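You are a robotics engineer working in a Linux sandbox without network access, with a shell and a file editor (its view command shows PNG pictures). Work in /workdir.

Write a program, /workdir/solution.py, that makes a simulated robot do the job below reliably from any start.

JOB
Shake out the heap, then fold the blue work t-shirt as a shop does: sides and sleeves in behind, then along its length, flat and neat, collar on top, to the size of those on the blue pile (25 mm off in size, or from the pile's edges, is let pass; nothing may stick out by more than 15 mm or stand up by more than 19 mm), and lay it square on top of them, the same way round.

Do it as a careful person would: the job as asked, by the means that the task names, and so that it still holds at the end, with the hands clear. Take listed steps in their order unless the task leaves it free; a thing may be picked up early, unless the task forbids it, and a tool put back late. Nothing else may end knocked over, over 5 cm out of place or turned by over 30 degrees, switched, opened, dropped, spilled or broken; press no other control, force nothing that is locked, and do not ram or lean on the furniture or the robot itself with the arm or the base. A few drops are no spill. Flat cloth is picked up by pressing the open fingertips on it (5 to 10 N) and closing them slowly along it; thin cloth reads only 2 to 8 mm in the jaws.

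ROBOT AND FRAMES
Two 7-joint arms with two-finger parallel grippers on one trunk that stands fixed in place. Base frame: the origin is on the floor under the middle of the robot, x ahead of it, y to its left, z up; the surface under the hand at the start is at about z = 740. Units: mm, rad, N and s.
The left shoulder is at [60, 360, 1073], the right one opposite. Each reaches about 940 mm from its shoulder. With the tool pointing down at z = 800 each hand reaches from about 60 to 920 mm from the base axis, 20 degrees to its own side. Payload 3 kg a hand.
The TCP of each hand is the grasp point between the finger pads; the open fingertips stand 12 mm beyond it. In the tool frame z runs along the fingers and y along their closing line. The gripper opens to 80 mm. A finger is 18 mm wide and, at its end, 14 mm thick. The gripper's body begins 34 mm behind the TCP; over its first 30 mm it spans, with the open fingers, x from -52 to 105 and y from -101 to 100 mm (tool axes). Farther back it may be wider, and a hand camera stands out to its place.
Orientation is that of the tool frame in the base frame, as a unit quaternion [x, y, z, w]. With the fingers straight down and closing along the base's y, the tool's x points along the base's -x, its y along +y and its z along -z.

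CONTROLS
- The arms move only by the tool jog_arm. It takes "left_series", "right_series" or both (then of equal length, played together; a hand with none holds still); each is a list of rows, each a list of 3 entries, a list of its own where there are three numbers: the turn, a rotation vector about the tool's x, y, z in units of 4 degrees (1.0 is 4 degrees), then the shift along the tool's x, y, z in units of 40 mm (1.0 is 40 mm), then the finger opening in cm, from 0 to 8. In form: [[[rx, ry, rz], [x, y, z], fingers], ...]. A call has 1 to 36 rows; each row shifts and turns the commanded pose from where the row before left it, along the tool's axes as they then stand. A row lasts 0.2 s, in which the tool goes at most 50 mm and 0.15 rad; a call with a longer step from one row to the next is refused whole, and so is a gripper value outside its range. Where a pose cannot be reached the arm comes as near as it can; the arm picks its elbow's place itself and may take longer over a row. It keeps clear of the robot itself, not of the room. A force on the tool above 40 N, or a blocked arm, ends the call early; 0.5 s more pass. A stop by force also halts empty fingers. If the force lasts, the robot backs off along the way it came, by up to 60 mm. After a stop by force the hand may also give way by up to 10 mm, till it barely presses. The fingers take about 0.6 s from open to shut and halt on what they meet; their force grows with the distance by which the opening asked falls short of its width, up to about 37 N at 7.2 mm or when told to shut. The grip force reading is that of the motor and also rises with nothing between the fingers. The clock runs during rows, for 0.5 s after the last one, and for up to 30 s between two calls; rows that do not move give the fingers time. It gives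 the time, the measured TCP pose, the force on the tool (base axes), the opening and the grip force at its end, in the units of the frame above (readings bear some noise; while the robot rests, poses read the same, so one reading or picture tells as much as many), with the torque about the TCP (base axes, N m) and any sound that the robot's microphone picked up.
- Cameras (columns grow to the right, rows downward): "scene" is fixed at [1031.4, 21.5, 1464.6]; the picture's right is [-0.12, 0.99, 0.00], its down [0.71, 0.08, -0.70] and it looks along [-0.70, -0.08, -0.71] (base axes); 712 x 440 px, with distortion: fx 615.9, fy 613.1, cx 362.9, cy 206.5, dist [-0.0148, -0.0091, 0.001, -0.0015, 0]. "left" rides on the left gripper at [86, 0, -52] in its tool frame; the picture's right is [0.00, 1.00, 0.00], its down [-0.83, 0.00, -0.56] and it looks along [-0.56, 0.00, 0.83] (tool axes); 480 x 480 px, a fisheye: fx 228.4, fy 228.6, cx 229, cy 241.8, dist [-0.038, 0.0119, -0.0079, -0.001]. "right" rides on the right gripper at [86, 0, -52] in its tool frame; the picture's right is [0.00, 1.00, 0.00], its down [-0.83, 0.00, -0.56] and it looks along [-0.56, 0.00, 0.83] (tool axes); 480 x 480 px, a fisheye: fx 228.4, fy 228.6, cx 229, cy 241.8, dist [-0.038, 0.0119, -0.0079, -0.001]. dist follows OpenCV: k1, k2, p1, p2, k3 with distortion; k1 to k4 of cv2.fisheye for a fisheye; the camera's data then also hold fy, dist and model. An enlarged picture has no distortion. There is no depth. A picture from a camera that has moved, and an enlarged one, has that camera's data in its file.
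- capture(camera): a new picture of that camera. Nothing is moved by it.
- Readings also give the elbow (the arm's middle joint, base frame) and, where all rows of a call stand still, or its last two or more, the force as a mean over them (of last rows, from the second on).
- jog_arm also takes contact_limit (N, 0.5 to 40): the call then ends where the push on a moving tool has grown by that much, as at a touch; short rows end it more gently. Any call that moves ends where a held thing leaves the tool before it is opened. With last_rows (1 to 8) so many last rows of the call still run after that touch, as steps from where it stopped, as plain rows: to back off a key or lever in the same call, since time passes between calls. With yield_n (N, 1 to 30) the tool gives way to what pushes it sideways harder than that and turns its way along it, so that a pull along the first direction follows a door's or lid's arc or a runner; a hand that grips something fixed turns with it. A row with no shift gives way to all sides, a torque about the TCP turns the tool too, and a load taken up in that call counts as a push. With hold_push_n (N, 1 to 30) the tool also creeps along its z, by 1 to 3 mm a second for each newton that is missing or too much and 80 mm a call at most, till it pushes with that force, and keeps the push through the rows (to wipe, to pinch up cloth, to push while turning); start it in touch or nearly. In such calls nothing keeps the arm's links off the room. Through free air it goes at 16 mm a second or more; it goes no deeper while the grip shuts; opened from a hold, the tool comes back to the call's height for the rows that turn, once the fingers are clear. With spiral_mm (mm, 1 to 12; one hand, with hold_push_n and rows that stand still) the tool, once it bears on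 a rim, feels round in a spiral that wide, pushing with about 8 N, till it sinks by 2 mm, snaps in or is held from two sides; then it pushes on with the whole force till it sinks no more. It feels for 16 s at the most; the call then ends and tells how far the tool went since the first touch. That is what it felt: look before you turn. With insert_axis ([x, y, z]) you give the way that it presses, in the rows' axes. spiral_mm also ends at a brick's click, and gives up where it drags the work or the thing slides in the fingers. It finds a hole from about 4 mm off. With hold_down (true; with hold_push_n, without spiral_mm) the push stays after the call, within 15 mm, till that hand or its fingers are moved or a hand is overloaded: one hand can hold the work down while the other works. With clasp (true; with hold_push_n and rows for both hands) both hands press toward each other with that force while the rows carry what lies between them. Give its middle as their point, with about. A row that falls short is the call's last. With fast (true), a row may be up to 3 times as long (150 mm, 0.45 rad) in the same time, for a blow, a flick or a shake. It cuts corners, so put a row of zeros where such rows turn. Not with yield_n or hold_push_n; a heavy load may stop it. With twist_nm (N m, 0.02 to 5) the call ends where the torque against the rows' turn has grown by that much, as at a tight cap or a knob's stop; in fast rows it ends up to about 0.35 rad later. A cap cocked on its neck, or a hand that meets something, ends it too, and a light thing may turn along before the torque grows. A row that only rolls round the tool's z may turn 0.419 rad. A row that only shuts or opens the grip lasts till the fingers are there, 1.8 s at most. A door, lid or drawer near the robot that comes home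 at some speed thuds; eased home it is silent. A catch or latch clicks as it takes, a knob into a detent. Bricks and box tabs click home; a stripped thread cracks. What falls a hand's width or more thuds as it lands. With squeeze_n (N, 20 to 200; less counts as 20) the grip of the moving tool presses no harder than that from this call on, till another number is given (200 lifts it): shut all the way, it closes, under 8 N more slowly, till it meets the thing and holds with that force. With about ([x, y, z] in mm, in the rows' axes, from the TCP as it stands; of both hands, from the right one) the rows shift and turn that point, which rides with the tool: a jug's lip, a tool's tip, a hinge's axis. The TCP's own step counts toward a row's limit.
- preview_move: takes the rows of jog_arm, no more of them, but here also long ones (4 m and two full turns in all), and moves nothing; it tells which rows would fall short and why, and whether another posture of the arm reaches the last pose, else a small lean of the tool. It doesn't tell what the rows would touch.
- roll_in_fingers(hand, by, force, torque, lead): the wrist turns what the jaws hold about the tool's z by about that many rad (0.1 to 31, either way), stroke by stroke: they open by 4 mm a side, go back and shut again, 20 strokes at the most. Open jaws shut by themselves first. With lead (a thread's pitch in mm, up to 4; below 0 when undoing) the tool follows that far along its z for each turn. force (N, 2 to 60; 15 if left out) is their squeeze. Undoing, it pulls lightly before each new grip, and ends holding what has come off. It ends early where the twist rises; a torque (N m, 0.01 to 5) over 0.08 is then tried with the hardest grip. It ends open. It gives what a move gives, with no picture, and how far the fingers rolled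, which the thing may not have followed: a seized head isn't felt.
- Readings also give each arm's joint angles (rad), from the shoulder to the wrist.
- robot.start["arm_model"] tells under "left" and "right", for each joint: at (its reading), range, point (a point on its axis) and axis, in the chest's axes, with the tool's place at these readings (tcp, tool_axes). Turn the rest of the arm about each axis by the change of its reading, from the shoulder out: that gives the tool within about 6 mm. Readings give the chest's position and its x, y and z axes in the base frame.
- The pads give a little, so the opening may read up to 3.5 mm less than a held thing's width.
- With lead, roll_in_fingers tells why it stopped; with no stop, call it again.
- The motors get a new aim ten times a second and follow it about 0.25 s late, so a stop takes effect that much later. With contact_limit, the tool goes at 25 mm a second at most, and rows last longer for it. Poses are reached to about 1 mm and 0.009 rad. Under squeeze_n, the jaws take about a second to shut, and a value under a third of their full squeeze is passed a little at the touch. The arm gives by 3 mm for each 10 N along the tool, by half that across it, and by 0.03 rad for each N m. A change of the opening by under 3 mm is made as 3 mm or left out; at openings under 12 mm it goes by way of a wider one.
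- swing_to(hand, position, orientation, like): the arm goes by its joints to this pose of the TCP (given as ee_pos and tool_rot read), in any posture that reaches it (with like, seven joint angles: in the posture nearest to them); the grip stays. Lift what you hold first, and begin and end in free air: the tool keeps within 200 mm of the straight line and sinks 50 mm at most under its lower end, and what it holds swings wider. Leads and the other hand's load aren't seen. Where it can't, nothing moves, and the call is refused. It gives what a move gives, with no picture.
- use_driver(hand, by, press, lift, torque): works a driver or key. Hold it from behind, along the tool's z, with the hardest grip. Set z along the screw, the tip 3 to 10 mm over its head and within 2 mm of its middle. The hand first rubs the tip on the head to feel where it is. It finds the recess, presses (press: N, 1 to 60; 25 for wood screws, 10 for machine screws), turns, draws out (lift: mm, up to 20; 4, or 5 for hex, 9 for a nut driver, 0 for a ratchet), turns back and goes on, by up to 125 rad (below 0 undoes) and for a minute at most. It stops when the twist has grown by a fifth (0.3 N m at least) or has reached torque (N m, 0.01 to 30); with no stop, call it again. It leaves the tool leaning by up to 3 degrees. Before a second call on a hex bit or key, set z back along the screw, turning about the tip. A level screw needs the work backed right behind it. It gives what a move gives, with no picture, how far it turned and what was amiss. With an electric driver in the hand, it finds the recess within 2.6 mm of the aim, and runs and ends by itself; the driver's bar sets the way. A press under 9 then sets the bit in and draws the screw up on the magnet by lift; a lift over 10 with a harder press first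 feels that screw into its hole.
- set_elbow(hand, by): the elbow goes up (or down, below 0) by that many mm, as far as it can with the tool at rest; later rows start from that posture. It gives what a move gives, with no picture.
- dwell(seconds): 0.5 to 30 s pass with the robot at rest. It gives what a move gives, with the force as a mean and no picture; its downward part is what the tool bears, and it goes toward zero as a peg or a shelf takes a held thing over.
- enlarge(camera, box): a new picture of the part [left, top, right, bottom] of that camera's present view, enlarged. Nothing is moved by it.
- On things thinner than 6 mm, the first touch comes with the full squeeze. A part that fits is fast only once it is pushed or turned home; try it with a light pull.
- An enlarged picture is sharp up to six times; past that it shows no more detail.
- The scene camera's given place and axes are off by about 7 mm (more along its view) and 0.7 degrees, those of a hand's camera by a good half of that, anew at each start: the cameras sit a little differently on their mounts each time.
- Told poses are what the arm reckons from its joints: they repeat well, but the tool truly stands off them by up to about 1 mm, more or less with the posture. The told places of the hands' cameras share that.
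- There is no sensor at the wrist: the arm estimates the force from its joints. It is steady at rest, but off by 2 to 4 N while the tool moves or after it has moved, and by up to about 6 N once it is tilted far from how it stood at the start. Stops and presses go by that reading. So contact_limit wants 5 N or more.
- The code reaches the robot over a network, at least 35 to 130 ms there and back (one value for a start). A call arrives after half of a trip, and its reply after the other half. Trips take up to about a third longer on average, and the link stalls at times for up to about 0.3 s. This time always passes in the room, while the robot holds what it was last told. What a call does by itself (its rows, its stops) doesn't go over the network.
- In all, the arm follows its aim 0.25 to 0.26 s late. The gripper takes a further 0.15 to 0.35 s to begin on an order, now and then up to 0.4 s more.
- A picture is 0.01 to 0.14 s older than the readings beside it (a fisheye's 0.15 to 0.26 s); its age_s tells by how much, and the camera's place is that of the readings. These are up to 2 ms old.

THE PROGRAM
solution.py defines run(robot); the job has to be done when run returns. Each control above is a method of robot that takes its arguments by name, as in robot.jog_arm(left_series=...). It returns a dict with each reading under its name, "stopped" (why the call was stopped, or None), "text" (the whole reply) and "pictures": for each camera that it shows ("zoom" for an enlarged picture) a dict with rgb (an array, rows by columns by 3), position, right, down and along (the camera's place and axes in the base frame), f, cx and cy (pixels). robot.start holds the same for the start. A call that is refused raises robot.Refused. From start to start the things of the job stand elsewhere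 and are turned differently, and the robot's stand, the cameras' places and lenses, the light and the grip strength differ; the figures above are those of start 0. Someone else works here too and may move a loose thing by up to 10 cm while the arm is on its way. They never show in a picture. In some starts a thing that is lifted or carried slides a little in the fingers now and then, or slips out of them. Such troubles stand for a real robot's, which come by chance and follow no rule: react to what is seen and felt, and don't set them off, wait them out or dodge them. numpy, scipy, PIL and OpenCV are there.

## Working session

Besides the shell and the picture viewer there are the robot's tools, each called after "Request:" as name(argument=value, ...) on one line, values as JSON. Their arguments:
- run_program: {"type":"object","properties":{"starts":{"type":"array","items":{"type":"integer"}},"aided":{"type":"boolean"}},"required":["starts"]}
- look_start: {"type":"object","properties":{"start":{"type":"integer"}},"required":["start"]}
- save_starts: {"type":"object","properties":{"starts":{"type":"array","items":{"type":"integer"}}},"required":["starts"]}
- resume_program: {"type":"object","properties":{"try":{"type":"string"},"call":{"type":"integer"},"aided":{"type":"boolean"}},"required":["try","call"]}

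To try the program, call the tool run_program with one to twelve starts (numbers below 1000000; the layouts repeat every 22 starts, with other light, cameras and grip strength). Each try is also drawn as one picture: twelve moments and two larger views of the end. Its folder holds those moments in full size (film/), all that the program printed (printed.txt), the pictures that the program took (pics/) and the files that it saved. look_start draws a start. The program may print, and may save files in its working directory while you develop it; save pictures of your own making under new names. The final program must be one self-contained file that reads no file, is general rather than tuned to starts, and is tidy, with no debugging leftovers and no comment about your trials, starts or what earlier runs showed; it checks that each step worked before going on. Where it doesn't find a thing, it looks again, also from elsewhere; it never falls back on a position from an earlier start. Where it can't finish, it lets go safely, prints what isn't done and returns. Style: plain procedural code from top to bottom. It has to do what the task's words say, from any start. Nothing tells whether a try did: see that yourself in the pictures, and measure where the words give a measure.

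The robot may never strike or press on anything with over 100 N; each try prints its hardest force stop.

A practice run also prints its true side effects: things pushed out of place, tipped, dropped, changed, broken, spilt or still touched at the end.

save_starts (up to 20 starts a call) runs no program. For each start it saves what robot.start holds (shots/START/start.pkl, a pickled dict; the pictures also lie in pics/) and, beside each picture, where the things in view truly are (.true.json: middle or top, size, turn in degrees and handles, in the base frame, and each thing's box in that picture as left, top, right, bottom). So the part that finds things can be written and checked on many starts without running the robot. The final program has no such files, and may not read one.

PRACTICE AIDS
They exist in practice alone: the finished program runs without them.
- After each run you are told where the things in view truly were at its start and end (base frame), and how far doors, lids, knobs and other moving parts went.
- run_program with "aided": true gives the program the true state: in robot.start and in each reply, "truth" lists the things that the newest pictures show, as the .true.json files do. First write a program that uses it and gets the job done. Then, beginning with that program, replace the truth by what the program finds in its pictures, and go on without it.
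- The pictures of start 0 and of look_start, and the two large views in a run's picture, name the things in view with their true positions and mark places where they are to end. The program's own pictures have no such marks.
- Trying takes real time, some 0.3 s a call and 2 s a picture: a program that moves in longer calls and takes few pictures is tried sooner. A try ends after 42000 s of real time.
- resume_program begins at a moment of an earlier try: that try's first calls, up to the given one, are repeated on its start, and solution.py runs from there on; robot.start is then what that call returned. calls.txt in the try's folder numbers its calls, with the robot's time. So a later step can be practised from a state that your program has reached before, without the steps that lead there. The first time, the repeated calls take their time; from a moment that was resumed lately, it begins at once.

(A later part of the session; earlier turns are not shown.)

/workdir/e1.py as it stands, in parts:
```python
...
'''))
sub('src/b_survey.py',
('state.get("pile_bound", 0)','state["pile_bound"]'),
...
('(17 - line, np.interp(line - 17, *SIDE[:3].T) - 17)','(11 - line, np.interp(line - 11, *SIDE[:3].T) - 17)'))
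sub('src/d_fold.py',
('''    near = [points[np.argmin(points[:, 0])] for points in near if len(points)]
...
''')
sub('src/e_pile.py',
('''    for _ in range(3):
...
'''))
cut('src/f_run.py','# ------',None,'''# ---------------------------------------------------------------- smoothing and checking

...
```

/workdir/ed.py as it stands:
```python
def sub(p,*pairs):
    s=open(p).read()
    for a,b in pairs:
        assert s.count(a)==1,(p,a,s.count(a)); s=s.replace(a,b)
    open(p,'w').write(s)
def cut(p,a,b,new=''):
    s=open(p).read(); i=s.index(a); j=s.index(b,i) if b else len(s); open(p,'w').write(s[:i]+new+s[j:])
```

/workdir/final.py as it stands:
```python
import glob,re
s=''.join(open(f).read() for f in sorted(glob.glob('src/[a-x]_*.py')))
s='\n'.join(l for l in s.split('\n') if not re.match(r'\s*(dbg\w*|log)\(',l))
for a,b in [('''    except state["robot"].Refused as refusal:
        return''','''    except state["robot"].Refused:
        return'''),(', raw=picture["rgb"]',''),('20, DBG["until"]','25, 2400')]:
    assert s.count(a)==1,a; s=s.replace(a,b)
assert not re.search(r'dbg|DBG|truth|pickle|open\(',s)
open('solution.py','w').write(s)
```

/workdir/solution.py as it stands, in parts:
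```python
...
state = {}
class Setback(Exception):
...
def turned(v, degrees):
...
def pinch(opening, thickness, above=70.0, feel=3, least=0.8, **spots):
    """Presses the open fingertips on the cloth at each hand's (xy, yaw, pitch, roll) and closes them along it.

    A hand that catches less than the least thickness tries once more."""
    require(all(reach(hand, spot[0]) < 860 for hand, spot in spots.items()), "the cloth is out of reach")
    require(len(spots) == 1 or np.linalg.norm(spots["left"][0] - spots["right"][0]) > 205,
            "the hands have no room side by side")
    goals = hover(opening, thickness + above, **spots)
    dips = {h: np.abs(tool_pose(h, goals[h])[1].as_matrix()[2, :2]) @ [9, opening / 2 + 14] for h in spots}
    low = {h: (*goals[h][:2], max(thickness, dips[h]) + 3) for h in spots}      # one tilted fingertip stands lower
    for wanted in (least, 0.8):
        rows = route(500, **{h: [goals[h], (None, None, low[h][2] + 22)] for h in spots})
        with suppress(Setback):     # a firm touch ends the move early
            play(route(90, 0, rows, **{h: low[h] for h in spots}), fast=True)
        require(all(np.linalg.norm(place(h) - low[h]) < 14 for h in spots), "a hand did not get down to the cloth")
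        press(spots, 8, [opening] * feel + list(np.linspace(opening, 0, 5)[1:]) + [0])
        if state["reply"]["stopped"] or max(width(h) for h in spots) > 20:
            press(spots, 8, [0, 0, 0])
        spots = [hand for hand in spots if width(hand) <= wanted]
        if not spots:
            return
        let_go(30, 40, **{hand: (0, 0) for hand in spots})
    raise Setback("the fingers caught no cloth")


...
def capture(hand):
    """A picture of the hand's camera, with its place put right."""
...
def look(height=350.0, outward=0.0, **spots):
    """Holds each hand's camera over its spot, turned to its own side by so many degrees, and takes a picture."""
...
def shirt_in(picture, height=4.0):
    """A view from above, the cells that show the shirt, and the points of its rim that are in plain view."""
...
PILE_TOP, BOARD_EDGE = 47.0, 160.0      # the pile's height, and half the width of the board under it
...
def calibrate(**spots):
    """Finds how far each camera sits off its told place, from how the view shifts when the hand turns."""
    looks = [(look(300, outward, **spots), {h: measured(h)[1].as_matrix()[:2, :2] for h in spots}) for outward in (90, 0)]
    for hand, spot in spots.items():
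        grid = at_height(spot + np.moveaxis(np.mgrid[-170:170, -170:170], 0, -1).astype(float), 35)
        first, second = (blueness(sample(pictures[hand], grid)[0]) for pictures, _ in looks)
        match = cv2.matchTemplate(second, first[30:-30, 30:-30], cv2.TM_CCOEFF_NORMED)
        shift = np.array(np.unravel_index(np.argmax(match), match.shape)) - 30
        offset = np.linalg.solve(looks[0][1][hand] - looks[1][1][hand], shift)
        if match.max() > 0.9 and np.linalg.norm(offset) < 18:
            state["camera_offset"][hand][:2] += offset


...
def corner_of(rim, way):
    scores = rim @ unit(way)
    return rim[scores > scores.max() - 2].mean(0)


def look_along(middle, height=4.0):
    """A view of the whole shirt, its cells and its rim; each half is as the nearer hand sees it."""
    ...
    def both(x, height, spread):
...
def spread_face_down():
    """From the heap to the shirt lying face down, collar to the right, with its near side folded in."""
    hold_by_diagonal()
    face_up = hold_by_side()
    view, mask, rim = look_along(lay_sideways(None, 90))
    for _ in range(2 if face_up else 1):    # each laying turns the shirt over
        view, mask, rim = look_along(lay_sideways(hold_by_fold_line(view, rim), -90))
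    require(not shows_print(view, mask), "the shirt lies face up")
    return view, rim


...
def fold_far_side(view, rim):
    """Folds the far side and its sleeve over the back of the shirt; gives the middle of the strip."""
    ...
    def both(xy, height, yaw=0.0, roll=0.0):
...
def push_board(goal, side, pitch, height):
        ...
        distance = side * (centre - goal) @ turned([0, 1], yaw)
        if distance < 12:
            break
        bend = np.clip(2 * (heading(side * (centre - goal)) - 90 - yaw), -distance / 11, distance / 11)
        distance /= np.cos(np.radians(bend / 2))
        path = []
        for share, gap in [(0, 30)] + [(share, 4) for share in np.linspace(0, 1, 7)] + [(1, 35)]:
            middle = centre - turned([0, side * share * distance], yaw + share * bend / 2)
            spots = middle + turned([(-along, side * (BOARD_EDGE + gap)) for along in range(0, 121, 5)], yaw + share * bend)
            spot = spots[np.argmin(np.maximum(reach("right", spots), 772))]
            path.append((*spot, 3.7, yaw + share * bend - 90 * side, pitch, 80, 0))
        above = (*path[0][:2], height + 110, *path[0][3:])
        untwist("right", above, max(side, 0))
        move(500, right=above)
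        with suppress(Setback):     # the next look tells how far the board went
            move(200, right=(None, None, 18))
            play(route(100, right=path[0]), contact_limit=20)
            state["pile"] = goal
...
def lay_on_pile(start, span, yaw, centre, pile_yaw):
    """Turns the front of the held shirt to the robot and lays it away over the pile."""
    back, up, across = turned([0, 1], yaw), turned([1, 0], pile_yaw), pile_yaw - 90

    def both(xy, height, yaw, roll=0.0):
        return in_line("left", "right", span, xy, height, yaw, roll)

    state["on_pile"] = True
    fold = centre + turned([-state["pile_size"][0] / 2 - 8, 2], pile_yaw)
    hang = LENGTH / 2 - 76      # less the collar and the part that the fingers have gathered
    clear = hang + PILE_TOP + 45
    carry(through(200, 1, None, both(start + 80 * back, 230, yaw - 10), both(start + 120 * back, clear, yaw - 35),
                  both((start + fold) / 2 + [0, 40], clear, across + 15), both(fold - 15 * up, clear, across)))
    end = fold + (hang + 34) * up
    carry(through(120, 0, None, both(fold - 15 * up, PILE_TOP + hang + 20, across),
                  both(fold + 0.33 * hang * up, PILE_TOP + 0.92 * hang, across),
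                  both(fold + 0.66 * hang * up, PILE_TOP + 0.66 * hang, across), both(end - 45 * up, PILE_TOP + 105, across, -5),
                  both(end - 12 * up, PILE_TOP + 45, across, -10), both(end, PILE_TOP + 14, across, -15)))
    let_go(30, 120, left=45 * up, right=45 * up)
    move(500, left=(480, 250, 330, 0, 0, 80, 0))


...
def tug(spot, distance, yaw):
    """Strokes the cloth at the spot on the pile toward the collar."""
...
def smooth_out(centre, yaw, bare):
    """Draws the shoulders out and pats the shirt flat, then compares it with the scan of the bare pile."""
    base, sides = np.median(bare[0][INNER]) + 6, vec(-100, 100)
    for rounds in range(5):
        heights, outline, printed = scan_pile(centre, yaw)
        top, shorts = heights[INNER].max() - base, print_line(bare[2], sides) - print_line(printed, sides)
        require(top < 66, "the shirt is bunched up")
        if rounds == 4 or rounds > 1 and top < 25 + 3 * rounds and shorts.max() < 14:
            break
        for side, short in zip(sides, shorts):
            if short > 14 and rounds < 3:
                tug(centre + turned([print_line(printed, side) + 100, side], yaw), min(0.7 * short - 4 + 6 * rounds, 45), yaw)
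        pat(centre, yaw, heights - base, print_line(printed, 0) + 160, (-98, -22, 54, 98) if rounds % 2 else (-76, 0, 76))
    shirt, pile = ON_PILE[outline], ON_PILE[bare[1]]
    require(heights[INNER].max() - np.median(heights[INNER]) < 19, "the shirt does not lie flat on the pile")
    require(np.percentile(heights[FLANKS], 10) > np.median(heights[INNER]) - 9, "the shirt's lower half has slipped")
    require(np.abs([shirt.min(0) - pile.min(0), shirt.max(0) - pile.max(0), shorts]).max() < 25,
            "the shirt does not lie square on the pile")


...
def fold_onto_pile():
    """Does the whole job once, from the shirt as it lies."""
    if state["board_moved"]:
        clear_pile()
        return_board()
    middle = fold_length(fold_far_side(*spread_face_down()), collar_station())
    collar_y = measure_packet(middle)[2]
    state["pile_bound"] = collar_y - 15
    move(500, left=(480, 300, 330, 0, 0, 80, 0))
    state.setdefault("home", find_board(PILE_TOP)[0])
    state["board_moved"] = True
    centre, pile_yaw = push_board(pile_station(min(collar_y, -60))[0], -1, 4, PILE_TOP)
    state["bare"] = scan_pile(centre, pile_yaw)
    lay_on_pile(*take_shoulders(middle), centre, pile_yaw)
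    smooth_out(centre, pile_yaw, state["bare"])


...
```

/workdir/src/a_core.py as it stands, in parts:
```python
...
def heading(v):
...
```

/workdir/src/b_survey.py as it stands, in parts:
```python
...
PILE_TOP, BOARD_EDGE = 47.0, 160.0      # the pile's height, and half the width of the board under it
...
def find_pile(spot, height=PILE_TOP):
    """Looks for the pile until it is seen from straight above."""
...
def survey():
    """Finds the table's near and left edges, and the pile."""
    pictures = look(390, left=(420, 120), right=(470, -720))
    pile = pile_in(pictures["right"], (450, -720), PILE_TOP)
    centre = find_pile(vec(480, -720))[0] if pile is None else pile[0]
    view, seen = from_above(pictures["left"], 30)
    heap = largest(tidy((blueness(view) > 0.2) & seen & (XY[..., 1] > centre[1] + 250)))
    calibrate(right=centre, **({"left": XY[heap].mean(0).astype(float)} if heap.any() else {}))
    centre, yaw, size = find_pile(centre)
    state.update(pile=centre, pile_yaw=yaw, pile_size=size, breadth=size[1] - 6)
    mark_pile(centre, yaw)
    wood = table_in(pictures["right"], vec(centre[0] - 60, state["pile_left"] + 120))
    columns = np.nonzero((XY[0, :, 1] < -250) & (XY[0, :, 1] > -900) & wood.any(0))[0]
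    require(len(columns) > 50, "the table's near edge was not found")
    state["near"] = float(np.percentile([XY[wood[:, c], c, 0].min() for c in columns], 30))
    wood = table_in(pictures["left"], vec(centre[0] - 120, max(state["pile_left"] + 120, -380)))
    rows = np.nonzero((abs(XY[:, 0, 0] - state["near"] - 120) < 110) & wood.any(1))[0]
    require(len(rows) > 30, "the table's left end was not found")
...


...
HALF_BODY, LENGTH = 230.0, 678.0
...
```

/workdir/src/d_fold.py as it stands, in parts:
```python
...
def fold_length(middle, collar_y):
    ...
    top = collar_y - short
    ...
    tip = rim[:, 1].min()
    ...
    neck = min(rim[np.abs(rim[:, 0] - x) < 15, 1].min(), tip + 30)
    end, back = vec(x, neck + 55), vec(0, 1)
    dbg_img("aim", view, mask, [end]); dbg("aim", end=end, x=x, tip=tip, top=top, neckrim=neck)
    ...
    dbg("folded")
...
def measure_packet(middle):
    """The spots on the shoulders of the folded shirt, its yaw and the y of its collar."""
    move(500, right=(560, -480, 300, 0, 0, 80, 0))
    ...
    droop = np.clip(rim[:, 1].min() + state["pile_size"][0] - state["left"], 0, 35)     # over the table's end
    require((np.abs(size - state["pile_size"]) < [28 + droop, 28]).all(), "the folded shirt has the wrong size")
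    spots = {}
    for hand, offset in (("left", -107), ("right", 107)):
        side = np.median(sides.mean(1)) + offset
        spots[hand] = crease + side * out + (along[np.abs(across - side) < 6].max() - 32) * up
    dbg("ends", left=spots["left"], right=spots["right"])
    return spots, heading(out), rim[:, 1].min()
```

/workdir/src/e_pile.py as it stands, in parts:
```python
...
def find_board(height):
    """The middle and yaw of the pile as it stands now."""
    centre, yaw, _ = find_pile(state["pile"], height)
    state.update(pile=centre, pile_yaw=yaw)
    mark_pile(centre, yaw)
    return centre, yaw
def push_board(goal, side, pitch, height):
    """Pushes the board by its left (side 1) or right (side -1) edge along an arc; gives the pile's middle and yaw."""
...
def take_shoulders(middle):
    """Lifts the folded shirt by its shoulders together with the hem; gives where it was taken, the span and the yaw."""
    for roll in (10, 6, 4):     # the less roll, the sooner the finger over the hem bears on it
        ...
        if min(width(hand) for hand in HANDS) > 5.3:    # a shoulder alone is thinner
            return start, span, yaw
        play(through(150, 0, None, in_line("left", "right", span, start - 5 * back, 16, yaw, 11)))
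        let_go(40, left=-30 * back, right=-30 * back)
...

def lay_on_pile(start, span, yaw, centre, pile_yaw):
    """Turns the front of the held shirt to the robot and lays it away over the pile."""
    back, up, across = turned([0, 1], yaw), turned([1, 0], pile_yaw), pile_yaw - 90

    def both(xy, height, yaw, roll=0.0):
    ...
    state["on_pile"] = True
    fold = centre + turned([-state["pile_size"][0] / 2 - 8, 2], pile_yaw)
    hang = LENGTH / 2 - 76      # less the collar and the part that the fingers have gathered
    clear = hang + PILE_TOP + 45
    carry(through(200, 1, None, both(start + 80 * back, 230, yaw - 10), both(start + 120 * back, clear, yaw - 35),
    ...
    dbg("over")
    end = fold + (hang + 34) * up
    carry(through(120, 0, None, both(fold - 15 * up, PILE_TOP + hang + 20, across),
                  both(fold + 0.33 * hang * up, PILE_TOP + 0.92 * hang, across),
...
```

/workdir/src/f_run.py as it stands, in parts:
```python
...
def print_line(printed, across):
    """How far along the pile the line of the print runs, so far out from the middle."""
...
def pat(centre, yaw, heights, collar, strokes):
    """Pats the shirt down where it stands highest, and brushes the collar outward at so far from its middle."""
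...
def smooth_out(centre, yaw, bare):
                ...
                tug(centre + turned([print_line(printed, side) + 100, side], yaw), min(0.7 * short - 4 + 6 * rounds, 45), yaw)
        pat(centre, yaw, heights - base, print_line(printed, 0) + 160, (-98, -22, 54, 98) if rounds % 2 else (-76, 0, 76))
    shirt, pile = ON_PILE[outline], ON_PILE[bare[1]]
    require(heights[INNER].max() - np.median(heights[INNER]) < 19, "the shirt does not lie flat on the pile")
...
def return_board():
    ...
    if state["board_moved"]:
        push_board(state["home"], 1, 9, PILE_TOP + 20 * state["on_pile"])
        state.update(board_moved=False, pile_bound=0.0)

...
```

View /workdir/m.png

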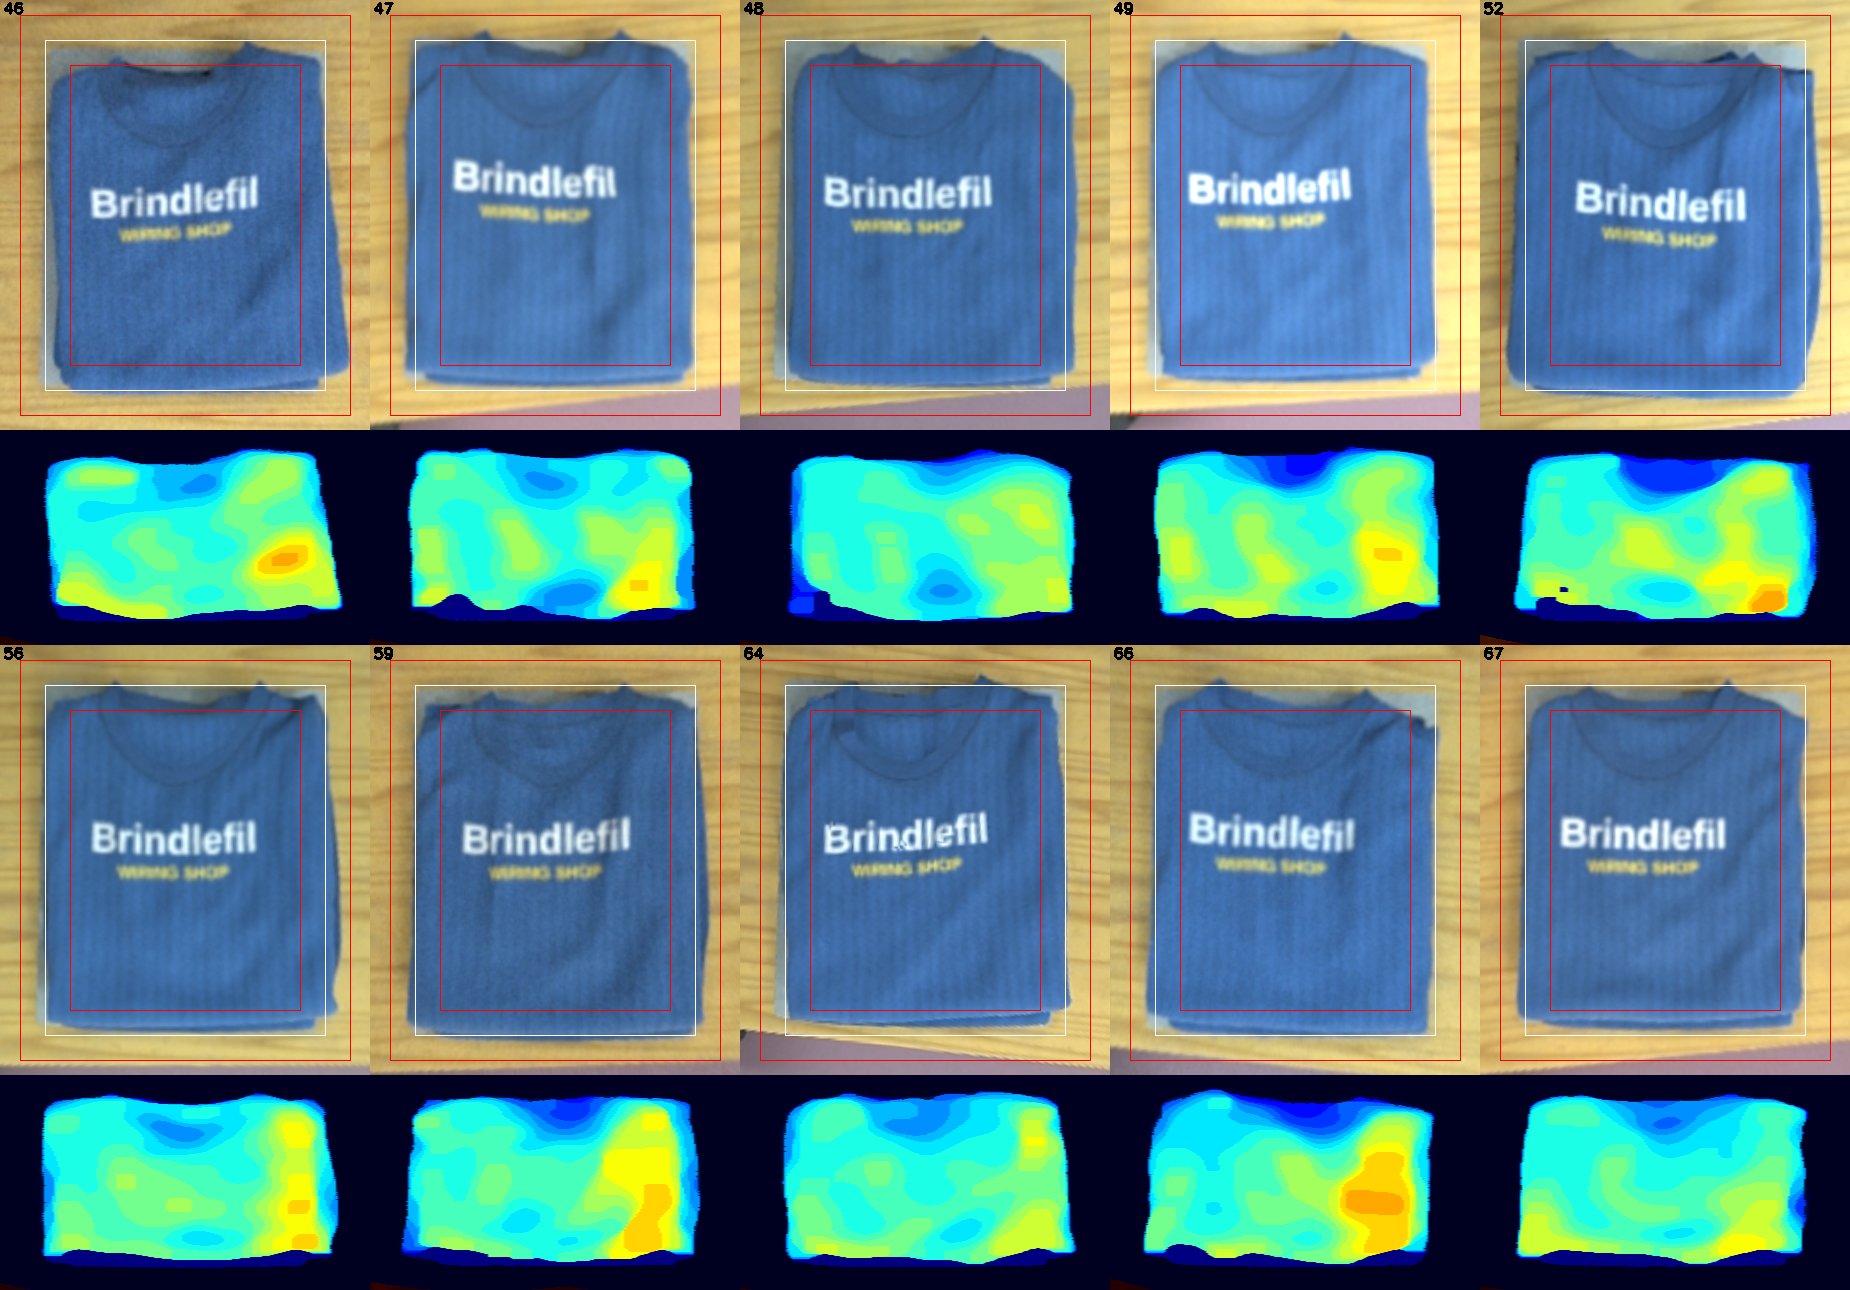

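```bash
cd /workdir && cat > t25.py <<'E'
import glob,re,sys,ast
exec(open('src/a_core.py').read())
R=[]
for d in sorted(sum((glob.glob(f'runs/{p}_start*') for p in sys.argv[1:]),[])):
    L=open(d+'/log.txt').read().split('\n')
    T=[i for i,l in enumerate(L) if l.startswith('[TRUE')]
    if len(T)<2 or '041_start37' in d or '037_start8' in d: continue
    i=max(k for k in range(T[0]) if L[k].startswith('[ends')); g=lambda l,k:np.array(ast.literal_eval(re.search(k+r'=(\[\[.*?\]\]|\[.*?\]|[-\d.]+)',l)[1]))
    l,r=g(L[i],'left'),g(L[i],'right'); up=float(g(L[i-1],'up')); mids=g(L[i-1],'mids'); size=g(L[i-1],'size')
    twist=heading(r-l)-(up+90); slope=np.degrees(np.polyfit(np.linspace(0,size[0]-95,8),mids,1)[0])
    py=float(g(L[max(k for k in range(i) if L[k].startswith('[pushed'))],'yaw'))
    C=g(L[T[1]],'corners'); o=np.argsort(C[:,0]); f,c=C[o[:2],1].mean(),C[o[2:],1].mean()
    F=C[o[:2]]; F=F[np.argsort(F[:,1])]
    R.append([twist,slope,py,1,f,c,F[1,0]-F[0,0]]); print(d[5:].ljust(12),np.round(R[-1],1))
R=np.array(R)
for k,n in ((4,'fold y'),(5,'collar y'),(6,'fold tilt')):
    w=np.linalg.lstsq(R[:,:4],R[:,k],rcond=None)[0]; print(n,np.round(w,2),'mean',R[:,k].mean().round(1),'sd',R[:,k].std().round(1),'->',(R[:,k]-R[:,:4]@w).std().round(1))
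E
python3 t25.py 037 039 040 041; python3 t21.py 041_start37 041_start42; cat t20.py
```

```text
037_start0   [-0.6 -0.5 26.7  1.  12.  -3.   8. ]
037_start1   [ 1.3  1.3  3.1  1.   5.5 -4.   1. ]
037_start10  [  2.4  -1.2  20.6   1.  -18.5   5.  -23. ]
037_start14  [  2.2  -0.2  -0.5   1.  -13.    0.  -11. ]
037_start15  [  2.    1.8   6.7   1.    7.  -16.5   2. ]
037_start17  [ 2.1  0.3  0.1  1.   2.5  2.  -7. ]
037_start19  [  2.7   1.4   0.8   1.   -5.   -5.5 -12. ]
037_start20  [ 1.  -2.   2.5  1.   2.   3.  -5. ]
039_start24  [-0.4  0.8 20.   1.  14.5 -4.  22. ]
039_start25  [  3.    1.    7.1   1.  -16.5   8.  -30. ]
039_start26  [-0.1 -0.6 13.8  1.   1.  -3.5 -1. ]
039_start27  [ -0.9  -1.3   1.3   1.   -3.    7.5 -16. ]
039_start30  [  1.9  -0.1  15.5   1.   -5.    1.5 -10. ]
039_start31  [ 1.7  1.1 15.3  1.  10.5 -4.5  7. ]
039_start33  [-0.7 -0.5  6.2  1.   2.5 -2.  -5. ]
039_start34  [ 1.6  0.3 17.8  1.  10.  -7.  11. ]
040_start28  [ -1.3   1.   13.6   1.   17.5 -15.5  21. ]
040_start29  [-2.5  1.7 19.8  1.  10.5 -4.5 12. ]
040_start31  [-0.1  0.2 15.3  1.  -6.  -3.5 -6. ]
040_start34  [-1.8 -1.4 17.4  1.   4.   1.5 12. ]
040_start35  [-0.9  0.2  1.2  1.   2.5  0.  -1. ]
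040_start38  [-0.3  1.1 19.2  1.  11.  -3.5 11. ]
040_start40  [ 0.6  0.4  2.4  1.  -3.5  3.5  7. ]
040_start43  [  0.7  -0.9  14.6   1.   -7.5  -1.  -14. ]
041_start26  [  0.3   0.6  13.1   1.   -0.5 -11.   16. ]
041_start28  [ 1.1  0.  14.3  1.   1.  -3.  -6. ]
041_start32  [  0.5  -0.3  19.5   1.  -11.5   8.  -31. ]
041_start36  [-0.1  1.   1.2  1.   0.5 -3.5  3. ]
041_start39  [  1.2   0.9   0.5   1.    2.5 -13.5   4. ]
041_start41  [ 1.4 -0.6  0.4  1.   0.   3.  -7. ]
041_start42  [-2.1 -0.   2.7  1.  24.5  2.   8. ]
fold y [-4.14  3.69  0.01  3.09] mean 1.7 sd 9.5 -> 6.9
collar y [ 0.49 -3.83 -0.07 -0.97] mean -2.1 sd 6.1 -> 4.9
fold tilt [-5.09  5.64  0.14 -1.11] mean -1.3 sd 13.1 -> 9.7
== 041_start37
t=33.0   R:cuffA17 neck310      lowest z=784 0 tail -129.1 L:hemA17 hemB334       fit=[90.4, 60.0, -47.5] miss=3.7 -> STRIP
 -> the shirt does not lie square on 
t=543.3  R:cuffA41 neck188      lowest z=1021 3 -> the shirt is not in view setback]
t=593.7  R:hemA139 cuffB305     lowest z=926 2 -> the shirt is not in view setback]
t=645.5  R:cuffA72 neck175      lowest z=808 0 tail -151.2 L:hemA37 hemB333       fit=[59.5, 168.4, -54.4] miss=13.5 -> no shoulder came to lie flat setb
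t=717.0  R:hemA32 hemB360       lowest z=812 2 tail -161.2 L:cuffA22 neck314      fit=[605.3, 239.7, -118.3] miss=11.4 -> no shoulder came to lie flat setb
== 041_start42
t=32.1   R:cuffA8 neck315       lowest z=793 0 tail -19.2  L:hemA26 hemB342       fit=[83.6, 151.6, -44.1] miss=4.9 -> STRIP
 -> the shirt does not lie square on 
t=458.3  R:cuffB131 hemA189     lowest z=1083 2 -> the shirt is not in view setback]
t=502.7  R:cuffA42 neck255      lowest z=818 0 tail -43.1  L:hemA29 hemB328       fit=[76.0, 158.1, -47.4] miss=4.6 -> the shirt did not come to lie ope
t=630.1  R:cuffB9 neck345       lowest z=783 1 tail 14.5   L:hemB15 hemA366       fit=[80.3, 135.5, -41.6] miss=8.4 -> the shirt did not come to lie ope
t=723.1  R:cuffB12 neck345      lowest z=787 1 tail -49.3  L:hemB65 cuffA340      fit=[-27.2, 152.2, -32.9] miss=6.5 -> no shoulder came to lie flat setb
import sys,glob,cv2,numpy as np,re,ast
rows=[]
for d in sys.argv[2:]:
    F=sorted(glob.glob(f'runs/{d}/d*.png'),key=lambda f:int(re.search(r'/d(\d+)_',f)[1])); cur=None
    for f in F:
        tag=re.search(r'/d\d+_(.*)\.png',f)[1]
        if tag=='heap':
            if cur is None or len(cur)>1 or True: cur={}; rows.append(cur)
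        if tag in('heap','tail','third') and cur is not None: cur[tag]=f
a,b=map(int,sys.argv[1].split(':')); ims=[]
for r in rows[a:b]:
    for t in('heap','tail','third'):
        if t in r:
            im=cv2.imread(r[t])[110:450,80:520].copy(); im=cv2.resize(np.clip(im*1.25,0,255).astype('u1'),(330,255),interpolation=cv2.INTER_AREA); cv2.putText(im,r[t][9:-4],(5,16),0,0.5,(0,0,255),1)
        else: im=np.zeros((255,330,3),'u1')
        ims.append(im)
while len(ims)%6: ims.append(ims[0]*0)
cv2.imwrite('m.png',np.vstack([np.hstack(ims[i:i+6]) for i in range(0,len(ims),6)])); print(len(rows))
```

```bash
cd /workdir && python3 - <<'E'
from ed import *
sub('src/d_fold.py',('neck + 55','neck + 66'),
('''"""The spots on the shoulders of the folded shirt, its yaw and the y of its collar."""''','''"""The spots on the shoulders of the folded shirt, the yaw across it and the y of its collar."""'''),
('''    spots = {}
    for hand, offset in (("left", -107), ("right", 107)):
        side = np.median(sides.mean(1)) + offset
''','''    spots, slope = {}, np.polyfit(np.linspace(0, size[0] - 95, len(sides)), sides.mean(1), 1)[0]
    for hand, offset in (("left", -107), ("right", 107)):
        side = np.median(sides.mean(1)) + 0.45 * size[0] * slope + offset
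'''),
('return spots, heading(out), rim[:, 1].min()','return spots, heading(out - slope * up), rim[:, 1].min()'),
('(np.abs(size - state["pile_size"]) < [28 + droop, 28])','(np.abs(size - state["pile_size"]) < [32 + droop, 28])'))
sub('src/b_survey.py',('breadth=size[1] - 6','breadth=size[1] - 8'))
sub('src/e_pile.py',
('''"""Lifts the folded shirt by its shoulders together with the hem; gives where it was taken, the span and the yaw."""''',
'''"""Lifts the folded shirt by its shoulders together with the hem.

    Gives where it was taken, the span, the yaw, and by how much the line of the hands runs askew to the shirt."""'''),
('return start, span, yaw\n','return start, span, yaw, np.clip(heading(spots["right"] - spots["left"]) - yaw, -4, 4)\n'),
('def lay_on_pile(start, span, yaw, centre, pile_yaw):','def lay_on_pile(start, span, yaw, skew, centre, pile_yaw):'),
('''    back, up, across = turned([0, 1], yaw), turned([1, 0], pile_yaw), pile_yaw - 90
''','''    across = pile_yaw - 90 - 0.85 * skew + 0.7
    back, up = turned([0, 1], yaw), turned([0, 1], across)
'''),
('''    fold = centre + turned([-state["pile_size"][0] / 2 - 8, 2], pile_yaw)
    hang = LENGTH / 2 - 76      # less the collar and the part that the fingers have gathered
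''','''    hang = LENGTH / 2 - 71      # less the collar and the part that the fingers have gathered
    end = centre + turned([state["pile_size"][0] / 2 - 60, 3], pile_yaw)
    fold = end - (hang + 34) * up
'''),
('''    end = fold + (hang + 34) * up
''',''),
('''    centre, yaw, _ = find_pile(state["pile"], height)
''','''    centre, yaw, _ = find_pile(state["pile"], height)
    yaw -= state.get("shirt_skew", 0)
'''))
sub('src/f_run.py',
('''        push_board(state["home"], 1, 9, PILE_TOP + 20 * state["on_pile"])
''','''        height = PILE_TOP + 20 * state["on_pile"]
        if state["on_pile"] and "shirt_skew" not in state:      # the board is now seen by the new shirt on it
            state["shirt_skew"] = np.clip(find_pile(state["pile"], height)[1] - state["pile_yaw"], -8, 8)
        push_board(state["home"], 1, 9, height)
'''),
('''        pat(centre, yaw, heights - base, print_line(printed, 0) + 160, (-98, -22, 54, 98) if rounds % 2 else (-76, 0, 76))
''','''        strokes = (-98, -22, 54, 98) if rounds % 2 else (-76, 0, 76)
        pat(centre, yaw, heights - base, print_line(printed, 0) + 160, strokes)
'''))
sub('final.py',("'25, 2400'","'40, 2400'"))
E
python3 final.py; cat > lint.py <<'E'
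import ast
s=open('solution.py').read(); T=ast.parse(s); L=s.split('\n')
allloads={n.id for n in ast.walk(T) if isinstance(n,ast.Name) and isinstance(n.ctx,ast.Load)}
for f in T.body:
    if isinstance(f,ast.FunctionDef):
        if f.name not in allloads: print('unused fn',f.name)
        N=[n for n in ast.walk(f) if isinstance(n,ast.Name)]
        for a in f.args.args:
            if not any(n.id==a.arg and isinstance(n.ctx,ast.Load) for n in N): print('arg',f.name,a.arg)
        for n in N:
            if isinstance(n.ctx,ast.Store) and n.id!='_' and not any(m.id==n.id and isinstance(m.ctx,ast.Load) and m.lineno>=n.lineno-1 for m in N): print(f.name,n.lineno,n.id,'|',L[n.lineno-1].strip())
    elif isinstance(f,ast.Assign):
        for n in ast.walk(f):
            if isinstance(n,ast.Name) and isinstance(n.ctx,ast.Store) and n.id not in allloads: print('const',n.id)
print([(i+1,len(l)) for i,l in enumerate(L) if len(l)>120])
E
python3 lint.py; grep -n "view" solution.py | grep -v '"""' | cut -c1-150
```

```text
find_pile 437 aim | aim = pile[0]
find_end 580 view | view, mask, rim = shirt_in(look(330, right=np.minimum(middle - [10, 0], [640, 150]))["right"], 8)
find_end 580 rim | view, mask, rim = shirt_in(look(330, right=np.minimum(middle - [10, 0], [640, 150]))["right"], 8)
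find_end 572 view | view, mask, rim = shirt_in(look(330, right=middle + offset - [20, 0])["right"], 8)
find_end 572 rim | view, mask, rim = shirt_in(look(330, right=middle + offset - [20, 0])["right"], 8)
take_end 595 view | view, mask, rim = shirt_in(capture("right"), 8)
hold_by_diagonal 614 view | view, mask, _ = shirt_in(capture("left"), 5)
arg hold_by_fold_line view
arg fold_far_side view
fold_length 754 view | view, _, rim = look_along(middle + [45, 0], 7)
fold_length 790 view | view, mask, rim = shirt_in(capture("right"), 3)
fold_length 790 mask | view, mask, rim = shirt_in(capture("right"), 3)
fold_length 781 view | view, mask, rim = shirt_in(capture("right"), 8)
fold_length 781 mask | view, mask, rim = shirt_in(capture("right"), 8)
measure_packet 807 view | view, mask, rim = shirt_in(look(300, left=middle)["left"], 14)
measure_packet 807 mask | view, mask, rim = shirt_in(look(300, left=middle)["left"], 14)
unused fn run
[(443, 122), (871, 124), (925, 129), (1016, 126)]
370:    view, seen = from_above(picture, height)
372:    mask = largest(tidy((blueness(view) > 0.15) & seen))
373:    require(mask.sum() > 400, "the shirt is not in view")
375:    require(len(rim) > 30, "the shirt's rim is not in view")
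376:    return view, mask, rim
399:    view = from_above(picture, 0)[0]
400:    tone, light = woodiness(view), cv2.GaussianBlur(view[..., 1], (0, 0), 1.5)
407:    view, seen = from_above(picture, height - 6)
408:    mask = largest(tidy((blueness(view) > 0.25) & seen & (np.abs(XY[..., 1] - spot[1]) < 330)
459:    view, seen = from_above(pictures["left"], 30)
460:    heap = largest(tidy((blueness(view) > 0.2) & seen & (XY[..., 1] > centre[1] + 250)))
544:    (left_view, left_mask, left_rim), (view, mask, rim) = (shirt_in(pictures[hand], height) for hand in HANDS)
546:    return (np.where(left_half[..., None], left_view, view), np.where(left_half, left_mask, mask),
550:def shows_print(view, mask):
553:    red = cv2.GaussianBlur(view[..., 0].astype(np.float32), (0, 0), 0.8)[inner]
572:            view, mask, rim = shirt_in(look(330, right=middle + offset - [20, 0])["right"], 8)
580:        view, mask, rim = shirt_in(look(330, right=np.minimum(middle - [10, 0], [640, 150]))["right"], 8)
595:        view, mask, rim = shirt_in(capture("right"), 8)
614:    view, mask, _ = shirt_in(capture("left"), 5)
633:    view, mask, rim = shirt_in(look(290, right=(x - 70, y - 370))["right"])
639:    return shows_print(view, mask)
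676:def hold_by_fold_line(view, rim):
698:    view, mask, rim = look_along(lay_sideways(None, 90))
700:        view, mask, rim = look_along(lay_sideways(hold_by_fold_line(view, rim), -90))
701:    require(not shows_print(view, mask), "the shirt lies face up")
702:    return view, rim
711:    require(len(edge) > max(10, 0.4 * len(near)), "the shirt's near edge is not in view")
718:def fold_far_side(view, rim):
748:    require(all(len(cut) for cut in cuts), "the shirt's sides are not in view")
754:    view, _, rim = look_along(middle + [45, 0], 7)
781:        view, mask, rim = shirt_in(capture("right"), 8)
790:    view, mask, rim = shirt_in(capture("right"), 3)
807:    view, mask, rim = shirt_in(look(300, left=middle)["left"], 14)
964:    views, seen = map(np.array, zip(*(sample(picture, np.dstack([xy, TABLE + heights])) for picture in pictures)))
965:    red = views[..., 0].sum(0) / np.maximum(seen.sum(0), 1)
```

```bash
cd /workdir && python3 - <<'E'
from ed import *
sub('solution.py',
(' - 0.85 * skew + 0.7',' - 0.85 * skew'),('/ 2 - 60, 3], pile_yaw','/ 2 - 60, 2], pile_yaw'),
('view, mask, rim = shirt_in(look(330, right=np.min','_, mask, _ = shirt_in(look(330, right=np.min'),
('view, mask, rim = shirt_in(look(330, right=middle','_, mask, _ = shirt_in(look(330, right=middle'),
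('''view, mask, rim = shirt_in(capture("right"), 8)
        misses''','''_, mask, rim = shirt_in(capture("right"), 8)
        misses'''),
('view, mask, _ = shirt_in(capture("left"), 5)','_, mask, _ = shirt_in(capture("left"), 5)'),
('def hold_by_fold_line(view, rim)','def hold_by_fold_line(rim)'),('(hold_by_fold_line(view, rim)','(hold_by_fold_line(rim)'),
('    return view, rim\n','    return rim\n'),('def fold_far_side(view, rim)','def fold_far_side(rim)'),('fold_far_side(*spread_face_down())','fold_far_side(spread_face_down())'),
('with its near side folded in."""','with its near side folded in; gives its rim."""'),
('view, _, rim = look_along(middle + [45, 0], 7)','_, _, rim = look_along(middle + [45, 0], 7)'),
('view, mask, rim = shirt_in(capture("right"), 8)','_, _, rim = shirt_in(capture("right"), 8)'),
('view, mask, rim = shirt_in(capture("right"), 3)','_, _, rim = shirt_in(capture("right"), 3)'),
('view, mask, rim = shirt_in(look(300, left','_, _, rim = shirt_in(look(300, left'),
('for h in spots}) for outward in (90, 0)]','for h in spots})\n             for outward in (90, 0)]'),
('''            spots = middle + turned([(-along, side * (BOARD_EDGE + gap)) for along in range(0, 121, 5)], yaw + share * bend)
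''','''            edge = [(-along, side * (BOARD_EDGE + gap)) for along in range(0, 121, 5)]
            spots = middle + turned(edge, yaw + share * bend)
'''),
('0.66 * hang, across), both(end - 45','0.66 * hang, across),\n                  both(end - 45'),
('''                tug(centre + turned([print_line(printed, side) + 100, side], yaw), min(0.7 * short - 4 + 6 * rounds, 45), yaw)
''','''                spot = centre + turned([print_line(printed, side) + 100, side], yaw)
                tug(spot, min(0.7 * short - 4 + 6 * rounds, 45), yaw)
'''))
E
python3 lint.py; python3 - <<'E'
import ast,builtins,symtable
s=open('/workdir/solution.py').read(); g={}; exec(s,g)
def walk(t):
    for y in t.get_symbols():
        if y.is_global() and y.is_referenced() and y.get_name() not in g and not hasattr(builtins,y.get_name()): print('UNDEFINED',t.get_name(),y.get_name())
    for c in t.get_children(): walk(c)
walk(symtable.symtable(s,'s','exec'))
E
sed -n '/^def measure_packet/,/^# ---.*smoothing/p' solution.py | sed -n '1,18p;88,140p'; sed -n '/^def keep_trying/,$p' solution.py
```

```text
find_pile 437 aim | aim = pile[0]
unused fn run
[]
def measure_packet(middle):
    """The spots on the shoulders of the folded shirt, the yaw across it and the y of its collar."""
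    move(500, right=(560, -480, 300, 0, 0, 80, 0))
    _, _, rim = shirt_in(look(300, left=middle)["left"], 14)
    (crease, up, out), along, across, sides = strip_frame(rim)
    size = vec(np.ptp(along), np.median(np.ptp(sides, axis=1)))
    droop = np.clip(rim[:, 1].min() + state["pile_size"][0] - state["left"], 0, 35)     # over the table's end
    require((np.abs(size - state["pile_size"]) < [32 + droop, 28]).all(), "the folded shirt has the wrong size")
    spots, slope = {}, np.polyfit(np.linspace(0, size[0] - 95, len(sides)), sides.mean(1), 1)[0]
    for hand, offset in (("left", -107), ("right", 107)):
        side = np.median(sides.mean(1)) + 0.45 * size[0] * slope + offset
        spots[hand] = crease + side * out + (along[np.abs(across - side) < 6].max() - 32) * up
    return spots, heading(out - slope * up), rim[:, 1].min()


# ---------------------------------------------------------------- onto the pile

def laying_reach(centre, yaw):
def take_shoulders(middle):
    """Lifts the folded shirt by its shoulders together with the hem.

    Gives where it was taken, the span, the yaw, and by how much the line of the hands runs askew to the shirt."""
    for roll in (10, 6, 4):     # the less roll, the sooner the finger over the hem bears on it
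        spots, yaw, _ = measure_packet(middle)
        move(500, left=(420, 200, 300, 0, 0, 80, 0))
        pinch(78, 7, 110, left=(spots["left"], yaw, NEAR_PITCH, roll), right=(spots["right"], yaw, FAR_PITCH, roll))
        start, span = (spots["left"] + spots["right"]) / 2, np.linalg.norm(spots["left"] - spots["right"])
        back = turned([0, 1], yaw)
        play(through(200, 1, None, in_line("left", "right", span, start + 20 * back, 100, yaw)))
        if min(width(hand) for hand in HANDS) > 5.3:    # a shoulder alone is thinner
            return start, span, yaw, np.clip(heading(spots["right"] - spots["left"]) - yaw, -4, 4)
        play(through(150, 0, None, in_line("left", "right", span, start - 5 * back, 16, yaw, 11)))
        let_go(40, left=-30 * back, right=-30 * back)
    raise Setback("the fingers did not catch both halves of the shirt")


def lay_on_pile(start, span, yaw, skew, centre, pile_yaw):
    """Turns the front of the held shirt to the robot and lays it away over the pile."""
    across = pile_yaw - 90 - 0.85 * skew
    back, up = turned([0, 1], yaw), turned([0, 1], across)

    def both(xy, height, yaw, roll=0.0):
        return in_line("left", "right", span, xy, height, yaw, roll)

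    state["on_pile"] = True
    hang = LENGTH / 2 - 71      # less the collar and the part that the fingers have gathered
    end = centre + turned([state["pile_size"][0] / 2 - 60, 2], pile_yaw)
    fold = end - (hang + 34) * up
    clear = hang + PILE_TOP + 45
    carry(through(200, 1, None, both(start + 80 * back, 230, yaw - 10), both(start + 120 * back, clear, yaw - 35),
                  both((start + fold) / 2 + [0, 40], clear, across + 15), both(fold - 15 * up, clear, across)))
    carry(through(120, 0, None, both(fold - 15 * up, PILE_TOP + hang + 20, across),
                  both(fold + 0.33 * hang * up, PILE_TOP + 0.92 * hang, across),
                  both(fold + 0.66 * hang * up, PILE_TOP + 0.66 * hang, across),
                  both(end - 45 * up, PILE_TOP + 105, across, -5),
                  both(end - 12 * up, PILE_TOP + 45, across, -10), both(end, PILE_TOP + 14, across, -15)))
    let_go(30, 120, left=45 * up, right=45 * up)
    move(500, left=(480, 250, 330, 0, 0, 80, 0))


# ---------------------------------------------------------------- smoothing and checking
def keep_trying(step, tries, until=np.inf):
    """Repeats a step until it works, within so many tries and that time; gives what went wrong last, if anything."""
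    for _ in range(tries):
        try:
            step()
            return None
        except (Setback, ValueError, IndexError, cv2.error) as setback:
            problem = str(setback)
            print("Setback:", problem)
            put_down()
        if state["reply"]["time"] > until:
            break
    return problem


def run(robot):
    begin(robot)
    problem = keep_trying(survey, 3) or keep_trying(fold_onto_pile, 40, 2400)
    if problem:
        print("Not done: the shirt does not lie neatly folded on the pile;", problem)
    problem = keep_trying(return_board, 3)
    if problem:
        print("Not done: the pile's board is not back in its place;", problem)
    for hand in HANDS:
        with suppress(Setback):
            park(hand)
```

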